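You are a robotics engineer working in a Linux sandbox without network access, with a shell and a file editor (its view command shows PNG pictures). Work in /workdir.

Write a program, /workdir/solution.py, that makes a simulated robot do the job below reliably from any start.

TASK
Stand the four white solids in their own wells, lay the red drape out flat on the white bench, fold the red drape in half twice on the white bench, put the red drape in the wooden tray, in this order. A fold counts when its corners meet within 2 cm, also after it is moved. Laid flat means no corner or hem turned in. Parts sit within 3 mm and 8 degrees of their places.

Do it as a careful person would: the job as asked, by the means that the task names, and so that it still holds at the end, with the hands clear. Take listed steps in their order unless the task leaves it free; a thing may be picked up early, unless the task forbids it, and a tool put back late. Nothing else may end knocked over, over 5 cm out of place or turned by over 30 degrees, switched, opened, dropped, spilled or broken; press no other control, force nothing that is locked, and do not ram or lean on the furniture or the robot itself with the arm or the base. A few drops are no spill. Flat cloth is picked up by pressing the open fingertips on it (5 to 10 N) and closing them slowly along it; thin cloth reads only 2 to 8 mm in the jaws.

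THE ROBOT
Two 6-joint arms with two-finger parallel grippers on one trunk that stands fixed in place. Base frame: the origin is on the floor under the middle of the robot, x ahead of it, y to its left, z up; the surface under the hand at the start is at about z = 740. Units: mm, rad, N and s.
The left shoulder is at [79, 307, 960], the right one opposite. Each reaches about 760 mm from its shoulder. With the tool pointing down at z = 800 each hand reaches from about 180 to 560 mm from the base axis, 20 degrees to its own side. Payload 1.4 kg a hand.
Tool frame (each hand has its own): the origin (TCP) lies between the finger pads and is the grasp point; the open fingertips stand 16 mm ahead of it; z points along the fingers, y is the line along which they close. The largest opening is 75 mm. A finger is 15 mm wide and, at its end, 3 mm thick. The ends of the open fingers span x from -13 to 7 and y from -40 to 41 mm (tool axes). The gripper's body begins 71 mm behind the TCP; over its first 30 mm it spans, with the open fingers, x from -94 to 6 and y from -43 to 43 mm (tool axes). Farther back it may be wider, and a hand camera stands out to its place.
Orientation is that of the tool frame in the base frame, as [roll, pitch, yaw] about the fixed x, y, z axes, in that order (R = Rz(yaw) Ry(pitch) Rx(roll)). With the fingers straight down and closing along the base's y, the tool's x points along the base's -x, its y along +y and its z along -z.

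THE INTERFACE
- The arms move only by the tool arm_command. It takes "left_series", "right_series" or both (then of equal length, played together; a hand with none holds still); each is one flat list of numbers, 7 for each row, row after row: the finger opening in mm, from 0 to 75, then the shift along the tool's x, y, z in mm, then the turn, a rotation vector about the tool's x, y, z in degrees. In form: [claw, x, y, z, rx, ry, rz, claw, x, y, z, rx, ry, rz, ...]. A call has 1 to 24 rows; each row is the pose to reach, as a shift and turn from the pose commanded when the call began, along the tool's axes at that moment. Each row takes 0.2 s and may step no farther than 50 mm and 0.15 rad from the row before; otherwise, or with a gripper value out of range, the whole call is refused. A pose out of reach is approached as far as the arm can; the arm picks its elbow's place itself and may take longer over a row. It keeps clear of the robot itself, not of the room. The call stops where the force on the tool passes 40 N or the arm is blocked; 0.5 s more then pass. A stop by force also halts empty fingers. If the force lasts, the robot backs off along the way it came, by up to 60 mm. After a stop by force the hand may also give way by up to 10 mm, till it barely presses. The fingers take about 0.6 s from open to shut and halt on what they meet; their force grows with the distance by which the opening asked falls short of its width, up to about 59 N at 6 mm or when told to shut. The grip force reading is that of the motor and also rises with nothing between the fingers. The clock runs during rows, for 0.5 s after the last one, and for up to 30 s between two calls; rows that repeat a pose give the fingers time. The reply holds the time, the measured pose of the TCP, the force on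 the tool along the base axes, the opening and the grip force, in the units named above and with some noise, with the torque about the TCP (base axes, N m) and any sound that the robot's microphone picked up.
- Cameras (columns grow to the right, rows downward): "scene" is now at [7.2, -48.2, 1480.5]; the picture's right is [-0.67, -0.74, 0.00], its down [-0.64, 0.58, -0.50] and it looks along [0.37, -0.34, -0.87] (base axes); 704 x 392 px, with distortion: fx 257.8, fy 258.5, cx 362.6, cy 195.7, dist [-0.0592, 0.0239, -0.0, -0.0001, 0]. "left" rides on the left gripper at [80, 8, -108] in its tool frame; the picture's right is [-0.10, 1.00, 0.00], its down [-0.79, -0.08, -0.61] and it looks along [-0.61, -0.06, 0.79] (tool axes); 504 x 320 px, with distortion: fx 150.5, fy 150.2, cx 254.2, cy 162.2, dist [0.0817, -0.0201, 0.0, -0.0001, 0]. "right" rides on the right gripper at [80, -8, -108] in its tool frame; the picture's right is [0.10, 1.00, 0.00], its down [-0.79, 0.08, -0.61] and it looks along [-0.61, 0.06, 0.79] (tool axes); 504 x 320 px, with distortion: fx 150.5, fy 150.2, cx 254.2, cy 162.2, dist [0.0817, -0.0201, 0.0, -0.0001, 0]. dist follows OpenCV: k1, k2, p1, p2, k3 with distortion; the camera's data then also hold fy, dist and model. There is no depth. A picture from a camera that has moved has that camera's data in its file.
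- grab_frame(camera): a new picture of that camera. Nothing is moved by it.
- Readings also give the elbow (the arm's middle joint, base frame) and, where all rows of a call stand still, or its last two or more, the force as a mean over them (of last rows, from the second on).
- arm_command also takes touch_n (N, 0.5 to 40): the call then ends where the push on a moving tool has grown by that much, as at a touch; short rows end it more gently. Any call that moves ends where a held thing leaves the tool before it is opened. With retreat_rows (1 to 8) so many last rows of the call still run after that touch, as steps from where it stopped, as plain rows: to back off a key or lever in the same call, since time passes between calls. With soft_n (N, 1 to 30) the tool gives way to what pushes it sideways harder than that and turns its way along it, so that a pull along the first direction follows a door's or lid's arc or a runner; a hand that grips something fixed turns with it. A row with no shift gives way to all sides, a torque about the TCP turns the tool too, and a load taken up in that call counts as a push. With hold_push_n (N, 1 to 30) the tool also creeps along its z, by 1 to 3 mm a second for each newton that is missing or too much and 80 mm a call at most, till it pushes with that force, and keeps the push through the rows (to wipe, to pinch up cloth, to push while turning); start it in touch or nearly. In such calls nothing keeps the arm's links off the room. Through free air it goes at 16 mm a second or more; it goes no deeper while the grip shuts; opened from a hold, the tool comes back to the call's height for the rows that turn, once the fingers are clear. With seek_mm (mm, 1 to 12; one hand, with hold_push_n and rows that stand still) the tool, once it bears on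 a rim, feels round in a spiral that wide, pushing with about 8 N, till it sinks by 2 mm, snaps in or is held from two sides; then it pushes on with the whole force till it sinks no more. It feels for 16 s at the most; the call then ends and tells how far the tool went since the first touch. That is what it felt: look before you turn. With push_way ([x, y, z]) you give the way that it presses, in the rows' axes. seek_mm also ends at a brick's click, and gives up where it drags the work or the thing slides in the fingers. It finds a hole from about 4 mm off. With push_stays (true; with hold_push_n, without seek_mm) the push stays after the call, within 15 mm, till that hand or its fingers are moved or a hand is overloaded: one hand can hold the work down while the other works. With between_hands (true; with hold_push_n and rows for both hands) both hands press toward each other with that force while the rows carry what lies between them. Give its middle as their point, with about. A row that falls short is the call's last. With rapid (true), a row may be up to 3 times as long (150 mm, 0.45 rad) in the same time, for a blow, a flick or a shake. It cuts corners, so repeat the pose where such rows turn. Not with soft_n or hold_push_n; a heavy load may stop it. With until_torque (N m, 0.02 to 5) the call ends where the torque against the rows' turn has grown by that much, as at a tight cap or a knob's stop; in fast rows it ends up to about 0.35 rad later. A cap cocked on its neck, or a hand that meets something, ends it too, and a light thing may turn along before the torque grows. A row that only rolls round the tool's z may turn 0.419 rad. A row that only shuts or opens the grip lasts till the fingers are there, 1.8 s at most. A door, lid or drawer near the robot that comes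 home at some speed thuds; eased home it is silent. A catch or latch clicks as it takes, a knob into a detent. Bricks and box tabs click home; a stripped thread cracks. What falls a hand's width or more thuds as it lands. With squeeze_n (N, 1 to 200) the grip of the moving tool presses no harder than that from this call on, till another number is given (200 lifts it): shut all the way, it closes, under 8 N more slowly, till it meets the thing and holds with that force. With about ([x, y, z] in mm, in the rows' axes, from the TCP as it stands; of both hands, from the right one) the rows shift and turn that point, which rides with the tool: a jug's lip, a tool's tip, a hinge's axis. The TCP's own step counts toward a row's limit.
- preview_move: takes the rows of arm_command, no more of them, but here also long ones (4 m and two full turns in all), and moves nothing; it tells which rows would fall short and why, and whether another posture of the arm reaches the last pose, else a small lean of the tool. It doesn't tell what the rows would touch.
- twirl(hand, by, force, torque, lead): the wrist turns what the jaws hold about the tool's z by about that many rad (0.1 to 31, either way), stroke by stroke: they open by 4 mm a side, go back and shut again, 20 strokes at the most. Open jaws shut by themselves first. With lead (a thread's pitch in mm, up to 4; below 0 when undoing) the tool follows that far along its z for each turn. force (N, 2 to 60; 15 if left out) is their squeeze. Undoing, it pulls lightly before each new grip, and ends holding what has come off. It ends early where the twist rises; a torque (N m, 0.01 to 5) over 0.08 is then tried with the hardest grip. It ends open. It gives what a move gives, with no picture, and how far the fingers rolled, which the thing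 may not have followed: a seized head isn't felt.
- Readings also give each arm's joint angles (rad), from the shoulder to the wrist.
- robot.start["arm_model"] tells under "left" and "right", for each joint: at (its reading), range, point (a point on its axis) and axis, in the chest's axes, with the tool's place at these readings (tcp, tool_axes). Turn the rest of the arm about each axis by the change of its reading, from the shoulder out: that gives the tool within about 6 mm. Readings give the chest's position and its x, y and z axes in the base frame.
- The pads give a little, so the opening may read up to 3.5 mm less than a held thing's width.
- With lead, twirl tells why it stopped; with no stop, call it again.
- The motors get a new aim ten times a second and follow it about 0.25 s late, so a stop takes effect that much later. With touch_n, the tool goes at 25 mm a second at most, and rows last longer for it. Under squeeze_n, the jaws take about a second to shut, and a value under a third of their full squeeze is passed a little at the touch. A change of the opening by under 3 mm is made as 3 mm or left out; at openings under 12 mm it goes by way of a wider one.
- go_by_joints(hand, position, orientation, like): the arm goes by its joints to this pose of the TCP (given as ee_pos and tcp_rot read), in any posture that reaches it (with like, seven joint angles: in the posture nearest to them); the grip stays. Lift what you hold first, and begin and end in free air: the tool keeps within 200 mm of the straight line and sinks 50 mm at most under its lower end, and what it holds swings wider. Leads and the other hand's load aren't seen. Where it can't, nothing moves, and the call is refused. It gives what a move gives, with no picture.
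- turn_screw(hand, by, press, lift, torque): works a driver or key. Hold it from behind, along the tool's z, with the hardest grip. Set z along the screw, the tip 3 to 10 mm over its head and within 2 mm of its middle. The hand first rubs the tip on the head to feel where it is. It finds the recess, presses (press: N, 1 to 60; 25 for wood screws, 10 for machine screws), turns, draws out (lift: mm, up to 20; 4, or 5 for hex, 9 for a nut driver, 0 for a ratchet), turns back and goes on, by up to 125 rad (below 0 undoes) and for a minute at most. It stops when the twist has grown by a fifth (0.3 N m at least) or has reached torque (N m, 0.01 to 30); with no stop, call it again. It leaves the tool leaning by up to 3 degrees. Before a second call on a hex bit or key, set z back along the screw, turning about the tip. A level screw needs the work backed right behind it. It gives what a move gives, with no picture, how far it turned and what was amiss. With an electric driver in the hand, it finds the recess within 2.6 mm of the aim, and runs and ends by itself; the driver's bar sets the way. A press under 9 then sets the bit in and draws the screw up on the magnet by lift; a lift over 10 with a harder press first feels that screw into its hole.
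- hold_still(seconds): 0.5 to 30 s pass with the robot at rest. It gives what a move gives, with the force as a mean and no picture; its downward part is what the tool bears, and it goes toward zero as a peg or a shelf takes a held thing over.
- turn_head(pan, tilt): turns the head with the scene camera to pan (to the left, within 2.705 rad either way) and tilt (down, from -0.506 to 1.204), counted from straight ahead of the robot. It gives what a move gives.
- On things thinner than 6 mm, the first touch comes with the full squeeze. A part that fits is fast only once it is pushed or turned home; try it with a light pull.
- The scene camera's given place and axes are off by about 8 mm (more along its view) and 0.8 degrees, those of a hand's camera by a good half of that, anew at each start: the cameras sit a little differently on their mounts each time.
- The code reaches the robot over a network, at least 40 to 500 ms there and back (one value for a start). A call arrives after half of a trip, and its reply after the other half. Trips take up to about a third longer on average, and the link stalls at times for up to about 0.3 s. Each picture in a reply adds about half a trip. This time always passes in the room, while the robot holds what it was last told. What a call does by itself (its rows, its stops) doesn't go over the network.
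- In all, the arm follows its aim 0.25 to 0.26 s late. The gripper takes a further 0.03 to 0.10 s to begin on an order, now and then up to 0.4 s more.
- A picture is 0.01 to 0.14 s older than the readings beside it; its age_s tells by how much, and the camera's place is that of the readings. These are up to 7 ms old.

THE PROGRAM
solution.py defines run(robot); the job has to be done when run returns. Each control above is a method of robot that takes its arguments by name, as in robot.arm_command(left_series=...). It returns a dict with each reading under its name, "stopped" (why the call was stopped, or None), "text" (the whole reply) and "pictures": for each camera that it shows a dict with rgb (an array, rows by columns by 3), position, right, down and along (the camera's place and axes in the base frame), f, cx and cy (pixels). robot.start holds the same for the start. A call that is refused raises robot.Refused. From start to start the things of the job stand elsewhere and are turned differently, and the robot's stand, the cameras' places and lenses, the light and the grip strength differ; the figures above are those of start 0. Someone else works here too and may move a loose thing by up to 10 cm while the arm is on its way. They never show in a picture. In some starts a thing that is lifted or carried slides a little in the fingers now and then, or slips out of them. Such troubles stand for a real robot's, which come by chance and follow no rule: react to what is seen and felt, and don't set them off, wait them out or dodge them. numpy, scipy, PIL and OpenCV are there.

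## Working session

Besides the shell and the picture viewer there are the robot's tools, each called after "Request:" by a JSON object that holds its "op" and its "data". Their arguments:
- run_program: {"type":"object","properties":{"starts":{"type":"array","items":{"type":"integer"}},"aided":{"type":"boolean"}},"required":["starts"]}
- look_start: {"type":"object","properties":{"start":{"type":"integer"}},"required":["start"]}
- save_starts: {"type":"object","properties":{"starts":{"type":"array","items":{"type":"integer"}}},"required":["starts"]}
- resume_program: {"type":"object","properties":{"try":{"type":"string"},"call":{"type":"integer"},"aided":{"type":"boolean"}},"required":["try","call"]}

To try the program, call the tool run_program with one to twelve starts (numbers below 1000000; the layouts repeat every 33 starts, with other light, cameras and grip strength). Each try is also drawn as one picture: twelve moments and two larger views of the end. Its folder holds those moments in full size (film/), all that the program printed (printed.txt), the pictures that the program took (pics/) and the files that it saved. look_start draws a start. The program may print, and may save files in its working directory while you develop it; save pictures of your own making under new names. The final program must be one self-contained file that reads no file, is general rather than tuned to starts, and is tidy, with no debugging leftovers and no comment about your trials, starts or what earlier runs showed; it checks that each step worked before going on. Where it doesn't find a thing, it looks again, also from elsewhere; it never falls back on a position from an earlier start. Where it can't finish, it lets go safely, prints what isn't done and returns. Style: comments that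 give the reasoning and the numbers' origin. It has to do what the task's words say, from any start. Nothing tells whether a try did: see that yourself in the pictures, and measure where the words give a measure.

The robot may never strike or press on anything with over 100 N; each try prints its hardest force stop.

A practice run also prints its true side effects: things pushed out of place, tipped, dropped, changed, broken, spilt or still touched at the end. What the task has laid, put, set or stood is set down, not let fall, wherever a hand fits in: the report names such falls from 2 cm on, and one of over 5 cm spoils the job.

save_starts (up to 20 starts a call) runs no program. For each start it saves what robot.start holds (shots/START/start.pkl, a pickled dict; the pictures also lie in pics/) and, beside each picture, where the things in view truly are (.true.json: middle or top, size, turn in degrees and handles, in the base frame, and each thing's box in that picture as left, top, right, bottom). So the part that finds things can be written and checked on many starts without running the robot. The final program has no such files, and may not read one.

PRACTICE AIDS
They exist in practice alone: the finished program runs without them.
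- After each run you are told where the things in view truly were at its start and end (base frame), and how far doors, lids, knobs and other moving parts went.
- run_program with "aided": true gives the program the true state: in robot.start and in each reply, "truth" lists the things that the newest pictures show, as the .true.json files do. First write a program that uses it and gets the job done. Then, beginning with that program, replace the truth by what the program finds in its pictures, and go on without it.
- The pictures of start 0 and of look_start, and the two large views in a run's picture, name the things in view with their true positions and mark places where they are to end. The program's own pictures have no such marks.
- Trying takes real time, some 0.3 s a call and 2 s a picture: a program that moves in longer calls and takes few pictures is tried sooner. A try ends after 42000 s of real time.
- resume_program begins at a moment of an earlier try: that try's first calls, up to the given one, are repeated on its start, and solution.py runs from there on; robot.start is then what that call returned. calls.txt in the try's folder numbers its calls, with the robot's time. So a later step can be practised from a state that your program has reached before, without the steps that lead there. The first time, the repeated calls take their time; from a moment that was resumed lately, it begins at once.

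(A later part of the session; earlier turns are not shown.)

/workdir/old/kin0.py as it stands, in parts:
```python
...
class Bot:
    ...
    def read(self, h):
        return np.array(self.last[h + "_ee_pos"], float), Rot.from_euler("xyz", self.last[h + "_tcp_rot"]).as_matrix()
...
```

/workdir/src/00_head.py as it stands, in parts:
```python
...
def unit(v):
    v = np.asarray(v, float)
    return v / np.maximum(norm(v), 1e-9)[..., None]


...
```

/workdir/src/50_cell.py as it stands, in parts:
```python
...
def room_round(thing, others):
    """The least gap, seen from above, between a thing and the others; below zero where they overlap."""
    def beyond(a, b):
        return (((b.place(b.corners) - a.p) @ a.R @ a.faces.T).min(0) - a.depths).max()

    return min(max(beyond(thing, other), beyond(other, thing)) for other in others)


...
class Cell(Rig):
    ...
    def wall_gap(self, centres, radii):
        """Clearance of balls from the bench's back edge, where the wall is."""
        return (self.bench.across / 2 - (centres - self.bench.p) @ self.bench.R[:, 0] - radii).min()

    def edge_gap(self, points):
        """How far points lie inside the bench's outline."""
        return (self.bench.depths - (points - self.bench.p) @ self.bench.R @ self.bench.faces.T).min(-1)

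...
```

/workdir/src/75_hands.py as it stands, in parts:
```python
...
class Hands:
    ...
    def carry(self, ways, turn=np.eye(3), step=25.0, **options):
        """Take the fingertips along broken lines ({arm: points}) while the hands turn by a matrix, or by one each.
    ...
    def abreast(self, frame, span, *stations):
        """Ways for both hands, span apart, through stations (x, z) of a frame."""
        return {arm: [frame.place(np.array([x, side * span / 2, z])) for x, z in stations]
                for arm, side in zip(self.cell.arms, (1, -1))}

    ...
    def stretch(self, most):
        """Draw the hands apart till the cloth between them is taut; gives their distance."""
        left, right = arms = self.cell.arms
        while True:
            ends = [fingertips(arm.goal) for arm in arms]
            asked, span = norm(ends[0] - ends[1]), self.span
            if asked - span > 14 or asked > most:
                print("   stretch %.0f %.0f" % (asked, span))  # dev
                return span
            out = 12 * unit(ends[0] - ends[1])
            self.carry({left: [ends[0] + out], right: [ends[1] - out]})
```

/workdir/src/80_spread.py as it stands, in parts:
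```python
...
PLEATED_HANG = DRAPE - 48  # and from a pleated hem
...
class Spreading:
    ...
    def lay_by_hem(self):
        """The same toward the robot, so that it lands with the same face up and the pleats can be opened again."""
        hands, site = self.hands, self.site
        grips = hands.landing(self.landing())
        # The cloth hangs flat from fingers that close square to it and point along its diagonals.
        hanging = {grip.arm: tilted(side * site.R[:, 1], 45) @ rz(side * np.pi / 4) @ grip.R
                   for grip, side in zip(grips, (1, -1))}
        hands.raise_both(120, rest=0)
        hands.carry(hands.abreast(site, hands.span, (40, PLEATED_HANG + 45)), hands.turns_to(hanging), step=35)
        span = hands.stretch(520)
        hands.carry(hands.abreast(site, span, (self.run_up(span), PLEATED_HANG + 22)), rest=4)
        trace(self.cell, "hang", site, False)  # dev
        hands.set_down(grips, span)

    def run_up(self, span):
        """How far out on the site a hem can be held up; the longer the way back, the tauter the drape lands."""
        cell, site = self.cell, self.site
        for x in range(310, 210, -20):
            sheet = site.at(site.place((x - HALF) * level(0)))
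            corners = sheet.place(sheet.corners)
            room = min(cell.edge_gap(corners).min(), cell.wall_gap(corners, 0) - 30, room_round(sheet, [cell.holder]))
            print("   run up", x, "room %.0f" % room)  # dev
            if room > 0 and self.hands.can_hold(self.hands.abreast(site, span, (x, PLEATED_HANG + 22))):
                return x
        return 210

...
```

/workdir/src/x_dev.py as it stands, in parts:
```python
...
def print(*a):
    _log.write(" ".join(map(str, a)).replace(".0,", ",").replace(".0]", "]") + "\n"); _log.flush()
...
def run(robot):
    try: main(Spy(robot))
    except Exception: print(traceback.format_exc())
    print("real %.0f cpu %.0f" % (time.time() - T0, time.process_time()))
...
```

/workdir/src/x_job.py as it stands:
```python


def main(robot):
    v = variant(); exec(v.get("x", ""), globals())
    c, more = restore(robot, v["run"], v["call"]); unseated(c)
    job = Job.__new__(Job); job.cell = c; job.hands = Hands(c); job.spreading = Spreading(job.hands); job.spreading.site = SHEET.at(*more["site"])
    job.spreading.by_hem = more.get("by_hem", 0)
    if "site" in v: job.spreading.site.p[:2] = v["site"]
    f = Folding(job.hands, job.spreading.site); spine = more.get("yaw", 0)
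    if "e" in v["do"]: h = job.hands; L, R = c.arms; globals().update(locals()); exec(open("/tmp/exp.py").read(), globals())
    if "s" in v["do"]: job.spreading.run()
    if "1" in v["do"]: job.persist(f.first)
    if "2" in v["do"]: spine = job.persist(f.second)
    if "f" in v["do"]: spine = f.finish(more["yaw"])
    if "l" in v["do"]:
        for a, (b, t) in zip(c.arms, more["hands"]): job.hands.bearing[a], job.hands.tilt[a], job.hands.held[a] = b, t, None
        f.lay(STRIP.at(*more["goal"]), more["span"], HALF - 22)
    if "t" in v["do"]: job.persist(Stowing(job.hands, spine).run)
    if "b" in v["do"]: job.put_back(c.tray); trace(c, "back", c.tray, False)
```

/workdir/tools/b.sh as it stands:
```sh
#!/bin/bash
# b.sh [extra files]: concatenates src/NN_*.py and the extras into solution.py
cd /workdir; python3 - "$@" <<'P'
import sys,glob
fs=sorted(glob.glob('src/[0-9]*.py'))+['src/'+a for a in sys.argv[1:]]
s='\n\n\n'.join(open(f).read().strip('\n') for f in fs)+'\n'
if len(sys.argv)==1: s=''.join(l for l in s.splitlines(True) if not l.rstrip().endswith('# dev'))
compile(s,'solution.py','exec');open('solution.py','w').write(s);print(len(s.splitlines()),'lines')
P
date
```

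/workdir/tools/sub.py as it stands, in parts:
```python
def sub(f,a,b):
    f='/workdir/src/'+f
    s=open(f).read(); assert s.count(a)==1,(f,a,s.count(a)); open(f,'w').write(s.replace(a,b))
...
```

```bash
cd /workdir; ls runs/149_start0; cat tools/mont.py; cat tools/seq.py
```

```text
calls.txt
dbg_171_spread.jpg
dbg_171_spread.pkl
dbg_176_overl.jpg
dbg_176_overl.pkl
dbg_176_overr.jpg
dbg_176_overr.pkl
dbg_201_spread.jpg
dbg_201_spread.pkl
film
film.png
keep_171.pkl
keep_201.pkl
log.txt
pics
printed.txt
solution.py
texts.txt
#!/usr/bin/env python3
"""mont.py out cols scale files... : a labelled montage"""
import sys,cv2,numpy as np,os
def mont(ims,cols,scale=1.0,labels=None):
    out=[]
    H=max(i.shape[0] for i in ims);W=max(i.shape[1] for i in ims)
    for k,im in enumerate(ims):
        if im.ndim==2: im=cv2.cvtColor(im,cv2.COLOR_GRAY2BGR)
        c=np.zeros((H,W,3),np.uint8);c[:im.shape[0],:im.shape[1]]=im
        if scale!=1: c=cv2.resize(c,None,fx=scale,fy=scale,interpolation=cv2.INTER_CUBIC if scale>1 else cv2.INTER_AREA)
        if labels: cv2.putText(c,labels[k],(4,14),0,0.45,(0,0,0),3);cv2.putText(c,labels[k],(4,14),0,0.45,(0,255,0),1)
        out.append(c)
    while len(out)%cols: out.append(np.zeros_like(out[0]))
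    return np.vstack([np.hstack(out[i:i+cols]) for i in range(0,len(out),cols)])
if __name__=='__main__':
    fs=sys.argv[4:]
    cv2.imwrite(sys.argv[1],mont([cv2.imread(f) for f in fs],int(sys.argv[2]),float(sys.argv[3]),[f.replace('runs/','').replace('pics/','')[-34:] for f in fs]))
"""seq.py px run starts...: one row of top views per start, labelled with the action that followed"""
import sys,re
exec(open('/workdir/tools/lib.py').read())
px,half=int(sys.argv[1]),270; rows=[]
for s in sys.argv[3:]:
    d='/workdir/runs/%s_start%s'%(sys.argv[2],s); ims=[]; parts=open(d+'/log.txt').read().split('DRAPE spread')[1:]
    for k,f in enumerate(sorted(glob.glob(d+'/dbg_*spread.pkl'),key=lambda f:int(f.split('_')[-2]))):
        v,_,_,T=load_dbg(f); o=np.array(T['red drape']['own_corners'],float) if 'red drape' in T else []
        P=Outline(v).points; c=(P.max(0)+P.min(0))/2
        g=np.linspace(half,-half,px); G=np.dstack([*np.meshgrid(g,g,indexing='ij'),np.zeros((px,px))])+c
        im=np.uint8(np.clip(sample(v.colour,v.project(G))[...,::-1],0,1.15)**.8*225).copy()
        at=lambda p: tuple(int(x) for x in ((c[:2]-p[:2])[[1,0]]/half+1)*px/2)
        for i,p in enumerate(o): cv2.circle(im,at(p),2,[(0,255,0),(255,0,0),(0,255,255),(255,255,0)][i],-1)
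        t=parts[k].split('RESULT flat')[0] if k<len(parts) else ''
        for m in re.finditer(r'agreement \S+ (\w+) \[\s*(\S+)\s+(\S+?)\s*\] \[\s*(\S+)',t):
            p=np.array([float(m[2]),float(m[3])]); w=level(np.radians(float(m[4])+90))[:2]; cv2.circle(im,at(p),4,(0,0,0),1); cv2.line(im,at(p-20*w),at(p+20*w),(0,0,0),1)
        act="iron" if 'ironed' in t else 'HEM' if 'T set' in t else 'out' if 'stretch' in t else '-'
        cv2.putText(im,'%s/%s %s %s'%(s,f.split('_')[-2],act,' '.join(re.findall(r'widths (\[.*?\])',t)).replace(' ','')),(2,11),0,.38,(0,90,0)); ims.append(im)
    rows.append(ims)
n=min(8,max(map(len,rows))); rows=[r[i:i+n] for r in rows for i in range(0,len(r),n)]
cv2.imwrite('/workdir/v/a.png',np.vstack([np.hstack(r+[np.zeros((px,px,3),np.uint8)]*(n-len(r))) for r in rows]))
```

View /workdir/runs/149_start0/film.png

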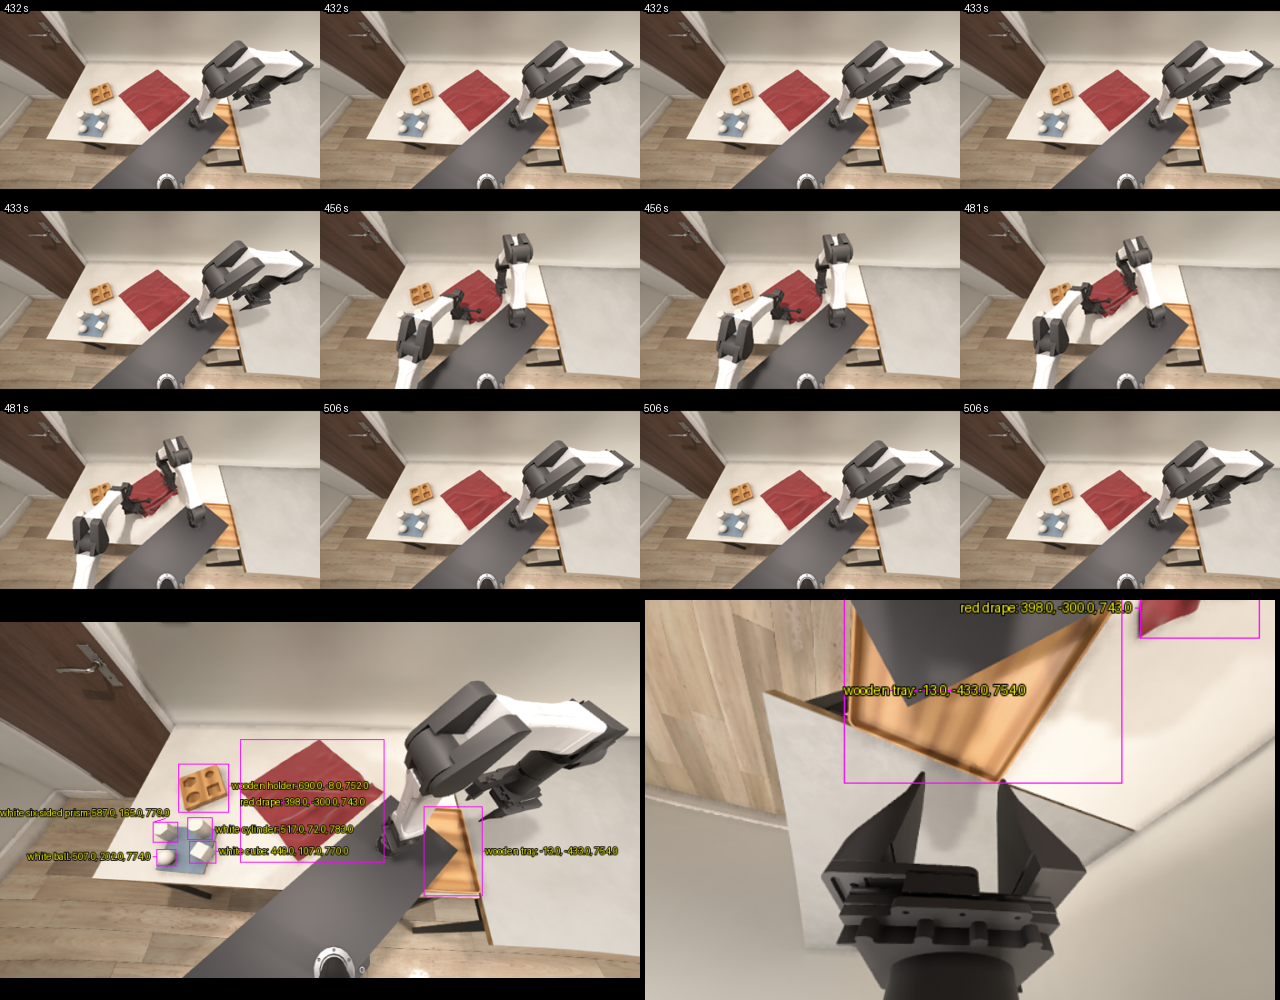

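```bash
cd /workdir; python3 tools/seq.py 520 149 0; ls runs | grep ^148; grep -hE "^T (hang|set|opened)|tauten|quad|VARIANT|stretch|run up" runs/148_*/log.txt | cut -c1-170 | head -40
```

```text
148_start0
VARIANT run="147_start0",call=170,do="s12"
   quad [ 407.6 -293.5] len [376.2 388.8 376.  388.3] blunt [3.9 3.2 8.4 1.6] waves [3.8 5.8 3.2 6.9] area 0.951
   quad [ 412.8 -286.8] len [394.5 400.7 343.  390.6] blunt [16.9  3.3 11.9  0.3] waves [ 3.3  6.8 39.6  5.7] area 0.874
   stretch 310 294
   run up 310 room -65
   run up 290 room -51
   run up 270 room -37
   run up 250 room -23
   run up 230 room -8
T hang x 235,205,207,214 y 199,132,-131,-178 z 36,330,335,32 top 381 tip 208,147,361 w1.9 tip 208,-140,365 w1.9 
T set x 350,17,25,344 y 204,154,-161,-187 z 2,2,1,1 top 25 tip 36,139,5 w1.9 tip 31,-137,1 w1.9 
T opened x 331,-63,-55,330 y 201,194,-197,-190 z 2,3,1,1 top 8 tip -24,162,9 w57.7 tip -25,-159,3 w58.1 
   tauten 13 (array([-4. ,  5.2,  5.8]), array([ 2.6, -6.3,  7.3])) (array([-4.5, -4.2,  0.6]), array([-1.3,  6.8, 10. ]))
   quad [ 417.  -288.6] len [391.3 395.  385.  390.7] blunt [4.7 3.  4.9 2.6] waves [1.  2.8 5.3 2.9] area 0.976
   quad [ 403.6 -265.5] len [382.7 396.6 391.  395.8] blunt [4.7 3.1 3.8 3.9] waves [3.4 3.1 2.8 1.6] area 0.985
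   quad [ 381.3 -282. ] len [373.5 386.  357.7 376.5] blunt [6.8 3.4 1.8 1.9] waves [15.3  8.3  6.5 14. ] area 0.860
   quad [ 371.3 -279.9] len [396.2 358.7 317.6 396.7] blunt [14.   4.4 -1.3  1. ] waves [ 5.9  8.1 24.9  4.2] area 0.818
   stretch 357 342
   quad [ 442. -294.] len [361.5 383.6 300.7 391.1] blunt [14.3  3.7  0.8  4.9] waves [ 2.9 11.6  5.4  8.7] area 0.846
   stretch 315 299
   run up 310 room -65
   run up 290 room -51
   run up 270 room -37
   run up 250 room -23
   run up 230 room -8
T hang x 232,203,199,126 y 171,128,-133,-174 z 42,332,314,72 top 375 tip 206,148,363 w1.9 tip 208,-142,366 w1.9 
T set x 322,16,17,224 y 167,158,-183,-184 z 2,2,2,1 top 39 tip 36,140,5 w1.9 tip 32,-141,1 w1.9 
T opened x 321,-61,-75,222 y 167,193,-204,-184 z 2,3,4,1 top 23 tip -23,158,9 w57.4 tip -24,-160,4 w57.4 
   tauten 14 (array([-1.5, -1.6,  6.5]), array([ 1.5, -7. ,  6.8])) (array([-3.1, -3.6,  0.8]), array([-1.1,  6. , 10.5]))
   quad [ 393.2 -298.8] len [387.7 400.7 344.  366.6] blunt [11.9  2.2 10.4  6.9] waves [ 5.   1.9  6.3 16.7] area 0.908
   stretch 355 322
   quad [ 423.  -272.9] len [317.  371.1 306.  376.5] blunt [25.2  2.3  3.8  1.8] waves [14.4 11.2  2.3 16.6] area 0.759
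   stretch 307 280
   run up 310 room -65
   run up 290 room -51
   run up 270 room -37
   run up 250 room -23
   run up 230 room -8
T hang x 201,278,208,199 y -141,161,103,-115 z 12,60,328,351 top 402 tip 207,137,366 w1.9 tip 209,-136,373 w1.9 
T set x 323,321,13,12 y -161,161,146,-146 z 1,21,1,1 top 32 tip 39,129,6 w1.5 tip 32,-131,3 w1.9 
```

View /workdir/v/a.png

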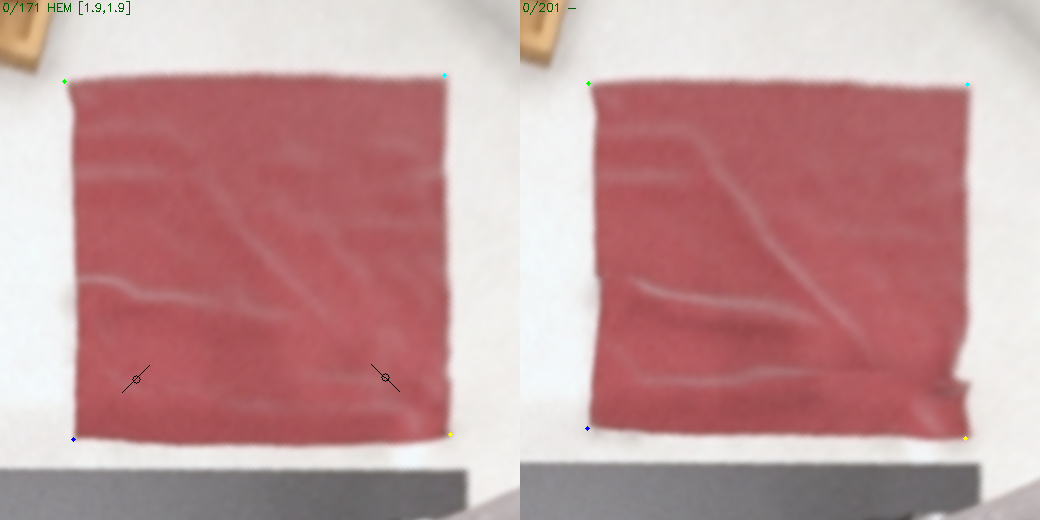

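```bash
cd /workdir; cat src/65_room.py src/88_stow.py; sed -n 1,133p src/70_see_drape.py; cat tools/sub.py
```

```text
# ---------------------------------------------------------------- making room

DRAPE = 395.0  # the side of the square drape
SHEET = Prism("drape", 4, DRAPE, 0.1)
LAY_REACH = 740.0    # from a shoulder to a corner over which the hand can still hold the drape up
NEAREST_X = 214.0    # nearer than this, the robot's beam keeps an upright hand from the hem
ROOM = 30.0          # wanted round the flat drape, which lands within 20 mm of its aim
FINGER_ROOM = 45.0   # wanted beside an edge that is to be pinched


def pinched(margin, ample):
    """A cost that is zero for an ample margin, 1 for none and infinite for less."""
    return np.inf if margin < 0 else max(0.0, 1 - margin / ample) ** 2


def site_cost(cell, site):
    """How bad a place is for the flat drape; its x axis is the way in which the drape is drawn out."""
    corners = site.place(site.corners[:4])
    reaches = norm((corners - np.repeat([cell.left.shoulder, cell.right.shoulder], 2, 0))[:, :2])
    cost = 2 * pinched(LAY_REACH - reaches.max(), 110) + pinched(corners[:, 0].min() - NEAREST_X, 25)
    if cost == np.inf:
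        return cost
    beside_holder = room_round(site, [cell.holder]) - ROOM / 2
    # The tray is easy to shift; the filled holder is left alone if at all possible.
    return (cost + pinched(cell.edge_gap(corners).min() - 8, ROOM) + pinched(cell.wall_gap(corners, 0) - 40, ROOM)
            + pinched(room_round(site, [cell.board]) - 8, ROOM) + 1.5 * site.yaw ** 2
            + min(pinched(beside_holder, 40), 1.5 + abs(beside_holder) / 25)
            + max(0.0, FINGER_ROOM - room_round(site, [cell.tray])) / 300)


def can_slide(cell, thing, goal):
    """Whether the holder or the tray gets straight to a pose without meeting anything, and stands firm there."""
    others, corners, turn = cell.neighbours(thing), goal.place(goal.corners), wrap(goal.yaw - thing.yaw)
    least = min(8.0, room_round(thing, others) - 1)
    return cell.edge_gap(corners).min() > -thing.across / 9 and cell.wall_gap(corners, 0) > 20 and all(
        room_round(thing.at(thing.p + t * (goal.p - thing.p), rz(t * turn) @ thing.R), others) > least
        for t in (1, 0.75, 0.5, 0.25))


def free_places(cell, thing, within):
    """The poses on the bench to which the holder or the tray can slide, the nearest first."""
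    steps = np.arange(-15, 16) * within / 15
    turns = (0.0, wrap(cell.bench.yaw - thing.yaw, np.pi / 2))[:1 + (thing is cell.tray)]
    for x, y, turn in sorted(itertools.product(steps, steps, turns), key=lambda m: np.hypot(*m[:2]) + 150 * abs(m[2])):
        goal = thing.at(thing.p + [x, y, 0], rz(turn) @ thing.R)
        if can_slide(cell, thing, goal):
            yield goal


def nearest_place(cell, thing, within, suits):
    """The nearest free place that suits and to which a hand can bring the thing, or None."""
    if suits(thing):
        return thing
    tried = []
    for goal in free_places(cell, thing, within):
        if all(norm(goal.p - p) > within / 8 for p in tried) and suits(goal):
            if cell.shift_plan(thing, goal)[0] > 0:
                return goal
            tried.append(goal.p)
            if len(tried) == 6:
                break
    return None


def plan_site(cell):
    """Where to lay the drape out, and where the holder and the tray must stand for that."""
    sites = [SHEET.at([x, y, BENCH_Z], rz(np.radians(yaw)))
             for x, y, yaw in itertools.product(range(390, 521, 10), range(-450, 451, 10), range(-30, 31, 5))]
    tried = []
    for cost, site in sorted(((site_cost(cell, site), site) for site in sites), key=first):
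        if cost == np.inf:
            break
        if all(norm(site.p - p) > 15 for p in tried):
            tried.append(site.p)
            goals = {thing: nearest_place(cell, thing, within, lambda goal: room_round(goal, [site]) > least(goal))
                     for thing, within, least in ((cell.holder, 180, lambda goal: ROOM / (1 + (goal is cell.holder))),
                                                  (cell.tray, 260, lambda goal: FINGER_ROOM))}
            if all(goals.values()):
                print("site", site.p[:2], round(np.degrees(site.yaw)), "%.2f" % cost, len(tried), [(goal.p - thing.p)[:2] for thing, goal in goals.items()])  # dev
                return site, goals
    raise Failed("there is no room to lay the drape out")


def clear_site(cell, site):
    """The site if it is still free, else a new one, with the holder and the tray shifted off it."""
    if site and room_round(site, [cell.holder, cell.tray]) > 5:
        return site
    site, goals = plan_site(cell)
    for thing, goal in goals.items():
        cell.shift(thing, goal)
    return site
# --------------------------------------------------------- stowing the drape

BERTH = TRAY.across / 2 + 60 + HALF / 2  # from the tray's middle to the packet's; the slanted fingers need the 60 mm
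TRAY_FLOOR = 5.0
OVER_RIM = 48.0  # the tray's rim is 28 mm high
DRAWN_TO = -66.0  # where the fingertips end on the tray's axis, when the packet is in its middle
SCOOPED = 30.0  # how far the lower fingers slide, from 17 mm before the packet's outline


def lip_grips(hands, ends, kind=Scoop, tray=None):
    """Grips on the two pleats by which the last fold was made, given the fold's ends; they still stand up as lips."""
    return hands.pair(*zip(middle_pleats(*ends, (Pleat.margin, MARGIN), kind)), tray=tray)


class Stowing:
    """The last step: both hands draw the packet by its last fold over the tray's rim.

    Hung up, it would fall apart, and drawn by one hand, its top layer creeps. The hands only work
    side by side toward the robot, so the packet is slid away and the tray is shifted in front of it.
    """

    def __init__(self, hands, yaw):
        self.cell, self.hands, self.yaw = hands.cell, hands, yaw

    def quad(self, yaw):
        quad = Quad(Outline(self.cell.glance()), yaw)
        self.yaw = heading(quad.middles[3] - quad.middles[1])
        return quad

    def faced(self, tray, yaw):
        """The tray's frame on the bench, with the axis that is nearest to yaw as its x."""
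        return tray.at(at_height(tray.p, BENCH_Z), rz(yaw + wrap(tray.yaw - yaw, np.pi / 2)))

    def is_workable(self, frame, tray):
        """Whether both hands get at the packet before a tray that stands so, and at the tray's near side."""
        stations = (BERTH - HALF / 2 + 12, 20, Scoop), (BERTH - HALF / 2 - 4, -20, Scoop), (DRAWN_TO + 10, 0, MiddlePleat)
        return all(lip_grips(self.hands, frame.place(np.array([[x, y + HALF / 2, 0], [x, y - HALF / 2, 0]])), kind, tray)
                   for x, y, kind in stations)

    def plan(self, start):
        """Where the tray and the holder are to stand, and where the packet is to lie."""
        cell, plans = self.cell, []
        for x, y, yaw in itertools.product(range(315, 391, 15), range(-400, 101, 25), np.radians(range(-20, 31, 5))):
            turn = wrap(yaw - cell.tray.yaw, np.pi / 2)
            tray = cell.tray.at([x, y, cell.tray.p[2]], rz(turn) @ cell.tray.R)
            packet = PACKET.at(at_height(tray.p + BERTH * level(yaw), BENCH_Z), rz(yaw))
            reach = norm((near_hem(packet) - [arm.shoulder for arm in cell.arms])[:, :2]).max()
            cost = ((norm(tray.p - cell.tray.p) + norm(packet.p - start.p)) / 150 + abs(turn) / 0.5
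                    + crowding(cell, packet, tray) + 3 * pinched(x - 310, 25) + 3 * pinched(LAY_REACH - reach, 70))
            plans += [(cost, tray, packet)] * bool(cost < np.inf)
        for _, tray, packet in sorted(plans, key=first):
            way = [packet.at(packet.p + t * (start.p - packet.p), rz(packet.yaw + t * (start.yaw - packet.yaw)))
                   for t in (0.0, 0.25, 0.5, 0.75)]
            cell.heap = cell.heap.at(at_height(packet.p, cell.heap.p[2]), packet.R)  # by the time the tray moves
            if (all(room_round(thing, way) > 10 for thing in (cell.tray, cell.board))
                    and cell.edge_gap(packet.place(packet.corners)).min() > 10 and can_slide(cell, cell.tray, tray)
                    and self.is_workable(self.faced(tray, packet.yaw), tray) and cell.shift_plan(cell.tray, tray)[0] > 0):
                holder = nearest_place(cell, cell.holder, 120,
                                       lambda goal: room_round(goal, way) > ROOM / (1 + 2 * (goal is cell.holder)))
                if holder:
                    print("   berth", tray.p[:2], packet.p[:2], round(np.degrees(packet.yaw)), (holder.p - cell.holder.p)[:2])  # dev
                    return tray, holder, packet
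        raise Failed("there is no room to draw the drape into the tray")

    def line_up(self, quad):
        cell, (tray, holder, packet) = self.cell, self.plan(PACKET.at(quad.p, rz(self.yaw)))
        cell.shift(cell.holder, holder)
        if norm(packet.p - quad.p) > 15 or abs(packet.yaw - self.yaw) > 0.1:
            self.hands.slide(quad.outline, quad.p, packet.p, packet.yaw - self.yaw)
            quad = self.quad(packet.yaw)
        if norm(packet.p - quad.p) < 30 and abs(packet.yaw - self.yaw) < 0.2:
            cell.shift(cell.tray, tray.at(tray.p + (quad.p - packet.p) * [1, 1, 0]))

    def pull(self, quad, frame):
        cell, hands = self.cell, self.hands
        grips = lip_grips(hands, quad.corners[1:3])
        if not grips:
            raise Failed("the folded drape is out of reach")
        hands.approach(grips, quad.outline)
        trace(cell, "over", frame, cell.right)  # dev
        hands.scoop(grips, SCOOPED)
        trace(cell, "clasped", frame, cell.right)  # dev
        span, axis = norm(grips[0].pinch.p - grips[1].pinch.p), frame.R[:, 0]
        hands.carry({grip.arm: [grip.pinch.p + 5 * axis + 20 * UP, grip.pinch.p - 8 * axis + 38 * UP] for grip in grips}, step=10, rest=0)
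        trace(cell, "lifted", frame, cell.right)  # dev
        hands.carry(hands.abreast(frame, span, (140, OVER_RIM), (DRAWN_TO + 40, OVER_RIM - 6), (DRAWN_TO, TRAY_FLOOR + 20)),
                    rz(frame.yaw - self.yaw), step=14)
        trace(cell, "drawn", frame, cell.right)  # dev
        self.yaw = frame.yaw
        hands.release(-axis, 26, [-14 * axis + 18 * UP])

    def iron(self, quad):
        """Pin the last fold with one fingertip of each hand, and stroke the top layer's slack out with the other."""
        ends = self.hands.pair(*([TrayParting(corner + 20 * unit(quad.middles[1] - corner) - 12 * quad.out[1], quad.out[1])]
                                 for corner in quad.corners[1:3]))
        if ends:
            # With half this force, the packet slides along.
            self.hands.iron(ends, 20, 3.5, quad.outline)

    def run(self):
        cell = self.cell
        for _ in range(8):
            quad = self.quad(self.yaw)
            frame = self.faced(cell.tray, self.yaw)
            beyond = abs((quad.outline.points - frame.p) @ frame.R)[:, :2].max()
            ahead, aside, _ = (quad.p - frame.p) @ frame.R
            show(quad.outline.view, [cell.tray], "stow"); trace(cell, "stow", frame, False); print("   beyond %.0f ahead %.0f aside %.0f turn %.2f" % (beyond, ahead - BERTH, aside, self.yaw - frame.yaw)); keep(cell, site=(SHEET.p, SHEET.R), yaw=self.yaw)  # dev
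            if beyond < 138:
                return self.iron(quad)
            if -15 < ahead - BERTH < 25 and abs(aside) < 25 and abs(self.yaw - frame.yaw) < 0.2:
                self.pull(quad, frame)
            else:
                self.line_up(quad)
        raise Failed("the drape would not lie within the tray")
# ---------------------------------------------------------- seeing the drape

CLOTH_Z = BENCH_Z + 1.5
OUTLINE_STEP = 2.0
ZOOM = 3  # outlines are traced in a picture enlarged so many times


def cloth_mask(view):
    """The drape in the enlarged picture, cut where its colour is half blended with the ground's."""
    # This mix of the colours is near zero for white, grey, wood and blue alike.
    redness = view.colour @ np.float32([1, -2, 1])
    core = cv2.morphologyEx(np.uint8(view.red & (redness > 0.05)), cv2.MORPH_OPEN, disc(1))
    share = redness / np.maximum(cv2.dilate(cv2.blur(redness, (3, 3)), disc(2)), 0.05)
    share = np.maximum(share * cv2.dilate(core, disc(2)), cv2.erode(core, disc(1)))
    return np.uint8(cv2.resize(share, None, fx=ZOOM, fy=ZOOM, interpolation=cv2.INTER_LINEAR) > 0.5)


def fit_line(points):
    """A point on the best line, its direction from the first point on, and the scatter about it."""
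    middle = points.mean(0)
    _, spread, axes = np.linalg.svd(points - middle, full_matrices=False)
    return middle, axes[0] * np.sign(axes[0] @ (points[-1] - points[0])), spread[1] / len(points) ** 0.5


def crossing(one, other):
    """Where two fitted lines meet."""
    return one[0] + one[1] * np.linalg.lstsq(np.array([one[1], -other[1]]).T, other[0] - one[0], rcond=None)[0][0]


class Tip:
    """A place where an outline juts out, with the two edges that lead away from it."""

    def __init__(self, outline, index):
        self.index = index
        runs = [outline.run(index, way * DRAPE) for way in (1, -1)]
        # The picture's blur rounds off the first few millimetres.
        lines = [fit_line(run[3:22]) for run in runs]
        _, self.hems, scatters = zip(*lines)
        self.angle = np.arccos(np.clip(np.dot(*self.hems), -1, 1))
        self.bluntness = norm(crossing(*lines) - runs[0][0])
        self.p = crossing(*lines) if self.bluntness < 7 else runs[0][0]
        self.scatter = max(scatters)
        self.lengths = [self.smooth_length(run) for run in runs]
        inside = self.p + np.mgrid[8:41:4, 8:41:4].reshape(2, -1).T @ np.array(self.hems)
        self.roughness = np.log(sample(outline.view.grey, outline.view.project(inside)) + 0.02).std()
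        doubts = [(self.angle - np.pi / 2) / 0.2, self.bluntness / 10, self.scatter / 1.0, self.roughness / 0.1,
                  60 / sum(self.lengths)]
        self.cornerness = 1 / (1 + np.square(doubts).sum() ** 2)

    @staticmethod
    def smooth_length(run):
        """How far an edge goes on without a kink."""
        ways = unit(run[10:] - run[3:-7])
        kinks = np.append((ways[7:] * ways[:-7]).sum(1) < np.cos(0.4), True)
        return (kinks.argmax() + 12) * OUTLINE_STEP


class Outline:
    """The drape's outline in a view, as points on the bench, anticlockwise."""

    def __init__(self, view):
        self.view = view
        contours = cv2.findContours(cloth_mask(view), cv2.RETR_EXTERNAL, cv2.CHAIN_APPROX_NONE)[0]
        contour = max(contours, key=cv2.contourArea, default=())
        if len(contour) < 60 * ZOOM:
            raise Failed("the drape is not to be seen")
        points = view.on_plane((contour[:, 0] + 0.5) / ZOOM - 0.5, CLOTH_Z)
        points = np.clip(np.mean([np.roll(points, k, 0) for k in range(-2, 3)], 0), -1200, 1200)
        area = cv2.contourArea(np.float32(points[:, :2]), oriented=True)
        points, self.area = points[::1 if area > 0 else -1], abs(area)
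        way = np.cumsum(norm(points - np.roll(points, 1, 0)))
        stops = np.arange(0, way[-1], OUTLINE_STEP)
        self.points = np.array([np.interp(stops, way, k, period=way[-1]) for k in points.T]).T

    def run(self, index, length):
        """The points from index on for so many mm, clockwise if that is below zero."""
        steps = np.sign(length) * np.arange(abs(length) / OUTLINE_STEP)
        return self.points[(index + steps.astype(int)) % len(self.points)]

    def tips(self):
        ahead, behind = (unit(np.roll(self.points, k, 0) - self.points) for k in (-9, 9))
        turn = np.arctan2(np.cross(ahead, behind)[:, 2], -(ahead * behind).sum(1))
        sharpest = turn >= np.max([np.roll(turn, k) for k in range(-9, 10)], 0)
        seen = sample(cv2.erode(self.view.open, disc(2)), self.view.project(self.points)) > 0
        return [Tip(self, i) for i in np.flatnonzero(sharpest & seen & (turn > 0.45))]

    def end(self, way):
        """The tip that lies farthest that way."""
        return Tip(self, (self.points @ way).argmax())

    def lack(self, place):
        """How far a place lies outside the outline."""
        return -cv2.pointPolygonTest(np.float32(self.points[:, :2]), tuple(place[:2]), True)

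    def agreement(self, view, place):
        """How well another view agrees on the cloth round a place: its overlap over the union."""
        spots = at_height(place, CLOTH_Z) + np.mgrid[-90:91:6, -90:91:6, 0:1].reshape(3, -1).T
        (was_red, was_bare), (is_red, is_bare) = (sample(np.dstack([v.red & v.open, v.bench]), v.project(spots)).T
                                                  for v in (self.view, view))
        overlap = (was_red & is_red).sum() + 1
        return overlap / (overlap + (was_red & is_bare | was_bare & is_red).sum())

    def edge(self, place, out, along):
        """How far beyond a place the edge lies that faces out, over the 50 mm that follow along it; or None."""
        normals = np.cross(unit(np.roll(self.points, -4, 0) - np.roll(self.points, 4, 0)), UP)
        bare = sample(self.view.bench, self.view.project(self.points + 8 * normals)) > 0  # not a hand
        beyond, aside = (self.points - place) @ out, (self.points - place) @ along
        beyond = beyond[bare & (normals @ out > 0.85) & (abs(beyond) < 30) & (abs(aside - 25) < 25)]
        return np.median(beyond) if len(beyond) > 5 else None


class Quad:
    """Four corners fitted to an outline, anticlockwise from the far left one as seen along yaw."""

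    def __init__(self, outline, yaw):
        self.outline = outline
        box = cv2.boxPoints(cv2.minAreaRect(np.float32(outline.points[:, :2])))
        ways = sorted(box - box.mean(0), key=lambda way: (heading(way) - yaw) % (2 * np.pi))
        # Each corner is the point that lies farthest out between the box's two sides there.
        ends = [(outline.points[:, :2] @ (unit(way - ways[i - 1]) + unit(way - ways[i - 3]))).argmax()
                for i, way in enumerate(ways)]
        runs = [outline.run(a, max(30, (b - a) % len(outline.points)) * OUTLINE_STEP)
                for a, b in zip(ends, np.roll(ends, -1))]
        # The sides' ends are left out, so that a corner that is turned in is found where it belongs.
        self.corners = np.array([crossing(*(fit_line(run[len(run) // 9:len(run) * 2 // 5])
                                            for run in (runs[i - 1][::-1], runs[i]))) for i in range(4)])
        sides = np.roll(self.corners, -1, 0) - self.corners
        self.p, self.lengths, self.out = self.corners.mean(0), norm(sides), np.cross(unit(sides), UP)
        self.middles = self.corners + sides / 2
        self.blunt = np.array([outline.lack(corner) for corner in self.corners])
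        self.waves = np.array([abs((run[len(run) // 9:-len(run) // 9] - corner) @ out).max()
                               for run, corner, out in zip(runs, self.corners, self.out)])
        print("   quad", self.p[:2], "len", self.lengths, "blunt", self.blunt, "waves", self.waves, "area %.3f" % (outline.area / DRAPE ** 2))  # dev
def sub(f,a,b):
    f='/workdir/src/'+f
    s=open(f).read(); assert s.count(a)==1,(f,a,s.count(a)); open(f,'w').write(s.replace(a,b))
def between(f,a,b,new):
    p='/workdir/src/'+f; s=open(p).read(); i=s.index(a); j=s.index(b,i) if b else len(s)
    open(p,'w').write(s[:i]+new+s[j:])
```

```bash
cd /workdir; cat > /tmp/e.py <<'E'
exec(open('/workdir/tools/sub.py').read())
sub('80_spread.py','''            room = min(cell.edge_gap(corners).min(), cell.wall_gap(corners, 0) - 30, room_round(sheet, [cell.holder]))
''','''            # The lower hem hangs some 15 mm narrower on either side than it lies.
            room = min(cell.edge_gap(corners).min() + 25, cell.wall_gap(corners, 0) + 5, room_round(sheet, [cell.holder]) + 5)
''')
sub('80_spread.py','''        hands.carry(hands.abreast(site, span, (self.run_up(span), PLEATED_HANG + 22)), rest=4)
''','''        x = self.run_up(span)
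        hands.carry(hands.abreast(site, span, (x, PLEATED_HANG + 22), (x, PLEATED_HANG)), rest=4)
''')
sub('75_hands.py','''asked - span > 14 or''','''asked - span > 18 or''')
sub('75_hands.py','''out = 12 * unit(ends[0] - ends[1])''','''out = 10 * unit(ends[0] - ends[1])''')
sub('x_job.py','''    if "s" in v["do"]: job.spreading.run()
''','''    try:
        if "s" in v["do"]: job.spreading.run()
    except Failed as e: print("GO ON", e)
''')
E
python3 /tmp/e.py; tools/b.sh x_dev.py x_job.py; echo 'run="147_start0",call=170,do="s12",x="ROUNDS=2;LIMIT=1000"' > /tmp/variants
```

```text
3228 lines
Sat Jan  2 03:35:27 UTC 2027
```

Request:
{"op": "resume_program", "data": {"try": "147_start0", "call": 170, "aided": true}}

```text
start 0: the program ran to its end; ended at 644 s after 90 calls; force stops 0; side effects: drape tray was pushed out of place; picture: runs/150_start0/film.png
truly, at the start (base frame, mm): wooden holder middle [661.0, -84.0, 752.0], turned -14.0 degrees; white cube middle [446.0, 107.0, 770.0], turned -65.0 degrees; white cylinder middle [517.0, 72.0, 783.0], turned -159.0 degrees; white six-sided prism middle [587.0, 165.0, 779.0], turned -21.0 degrees; white ball middle [507.0, 202.0, 774.0], turned -136.0 degrees; red drape middle [317.0, -185.0, 758.0], its own corners [[366.0, -192.0, 741.0], [332.0, -60.0, 741.0], [288.0, -206.0, 748.0], [332.0, -317.0, 741.0]], 23% lying open; white bench top [450.0, -252.0, 740.0], turned 45.0 degrees; parts board middle [504.0, 144.0, 747.0], turned -136.0 degrees; wooden tray middle [86.0, -474.0, 754.0], turned -145.0 degrees
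truly, at the end (base frame, mm): wooden holder middle [690.0, -8.0, 752.0], turned -15.0 degrees; white cube middle [446.0, 107.0, 770.0], turned -65.0 degrees; white cylinder middle [517.0, 72.0, 783.0], turned -159.0 degrees; white six-sided prism middle [587.0, 165.0, 779.0], turned -21.0 degrees; white ball middle [507.0, 202.0, 774.0], turned -136.0 degrees; red drape middle [410.0, -296.0, 741.0], its own corners [[607.0, -100.0, 741.0], [217.0, -103.0, 743.0], [215.0, -493.0, 753.0], [602.0, -494.0, 741.0]], 99% lying open; white bench top [450.0, -252.0, 740.0], turned 45.0 degrees; wooden tray middle [-13.0, -433.0, 754.0], turned -136.0 degrees
```

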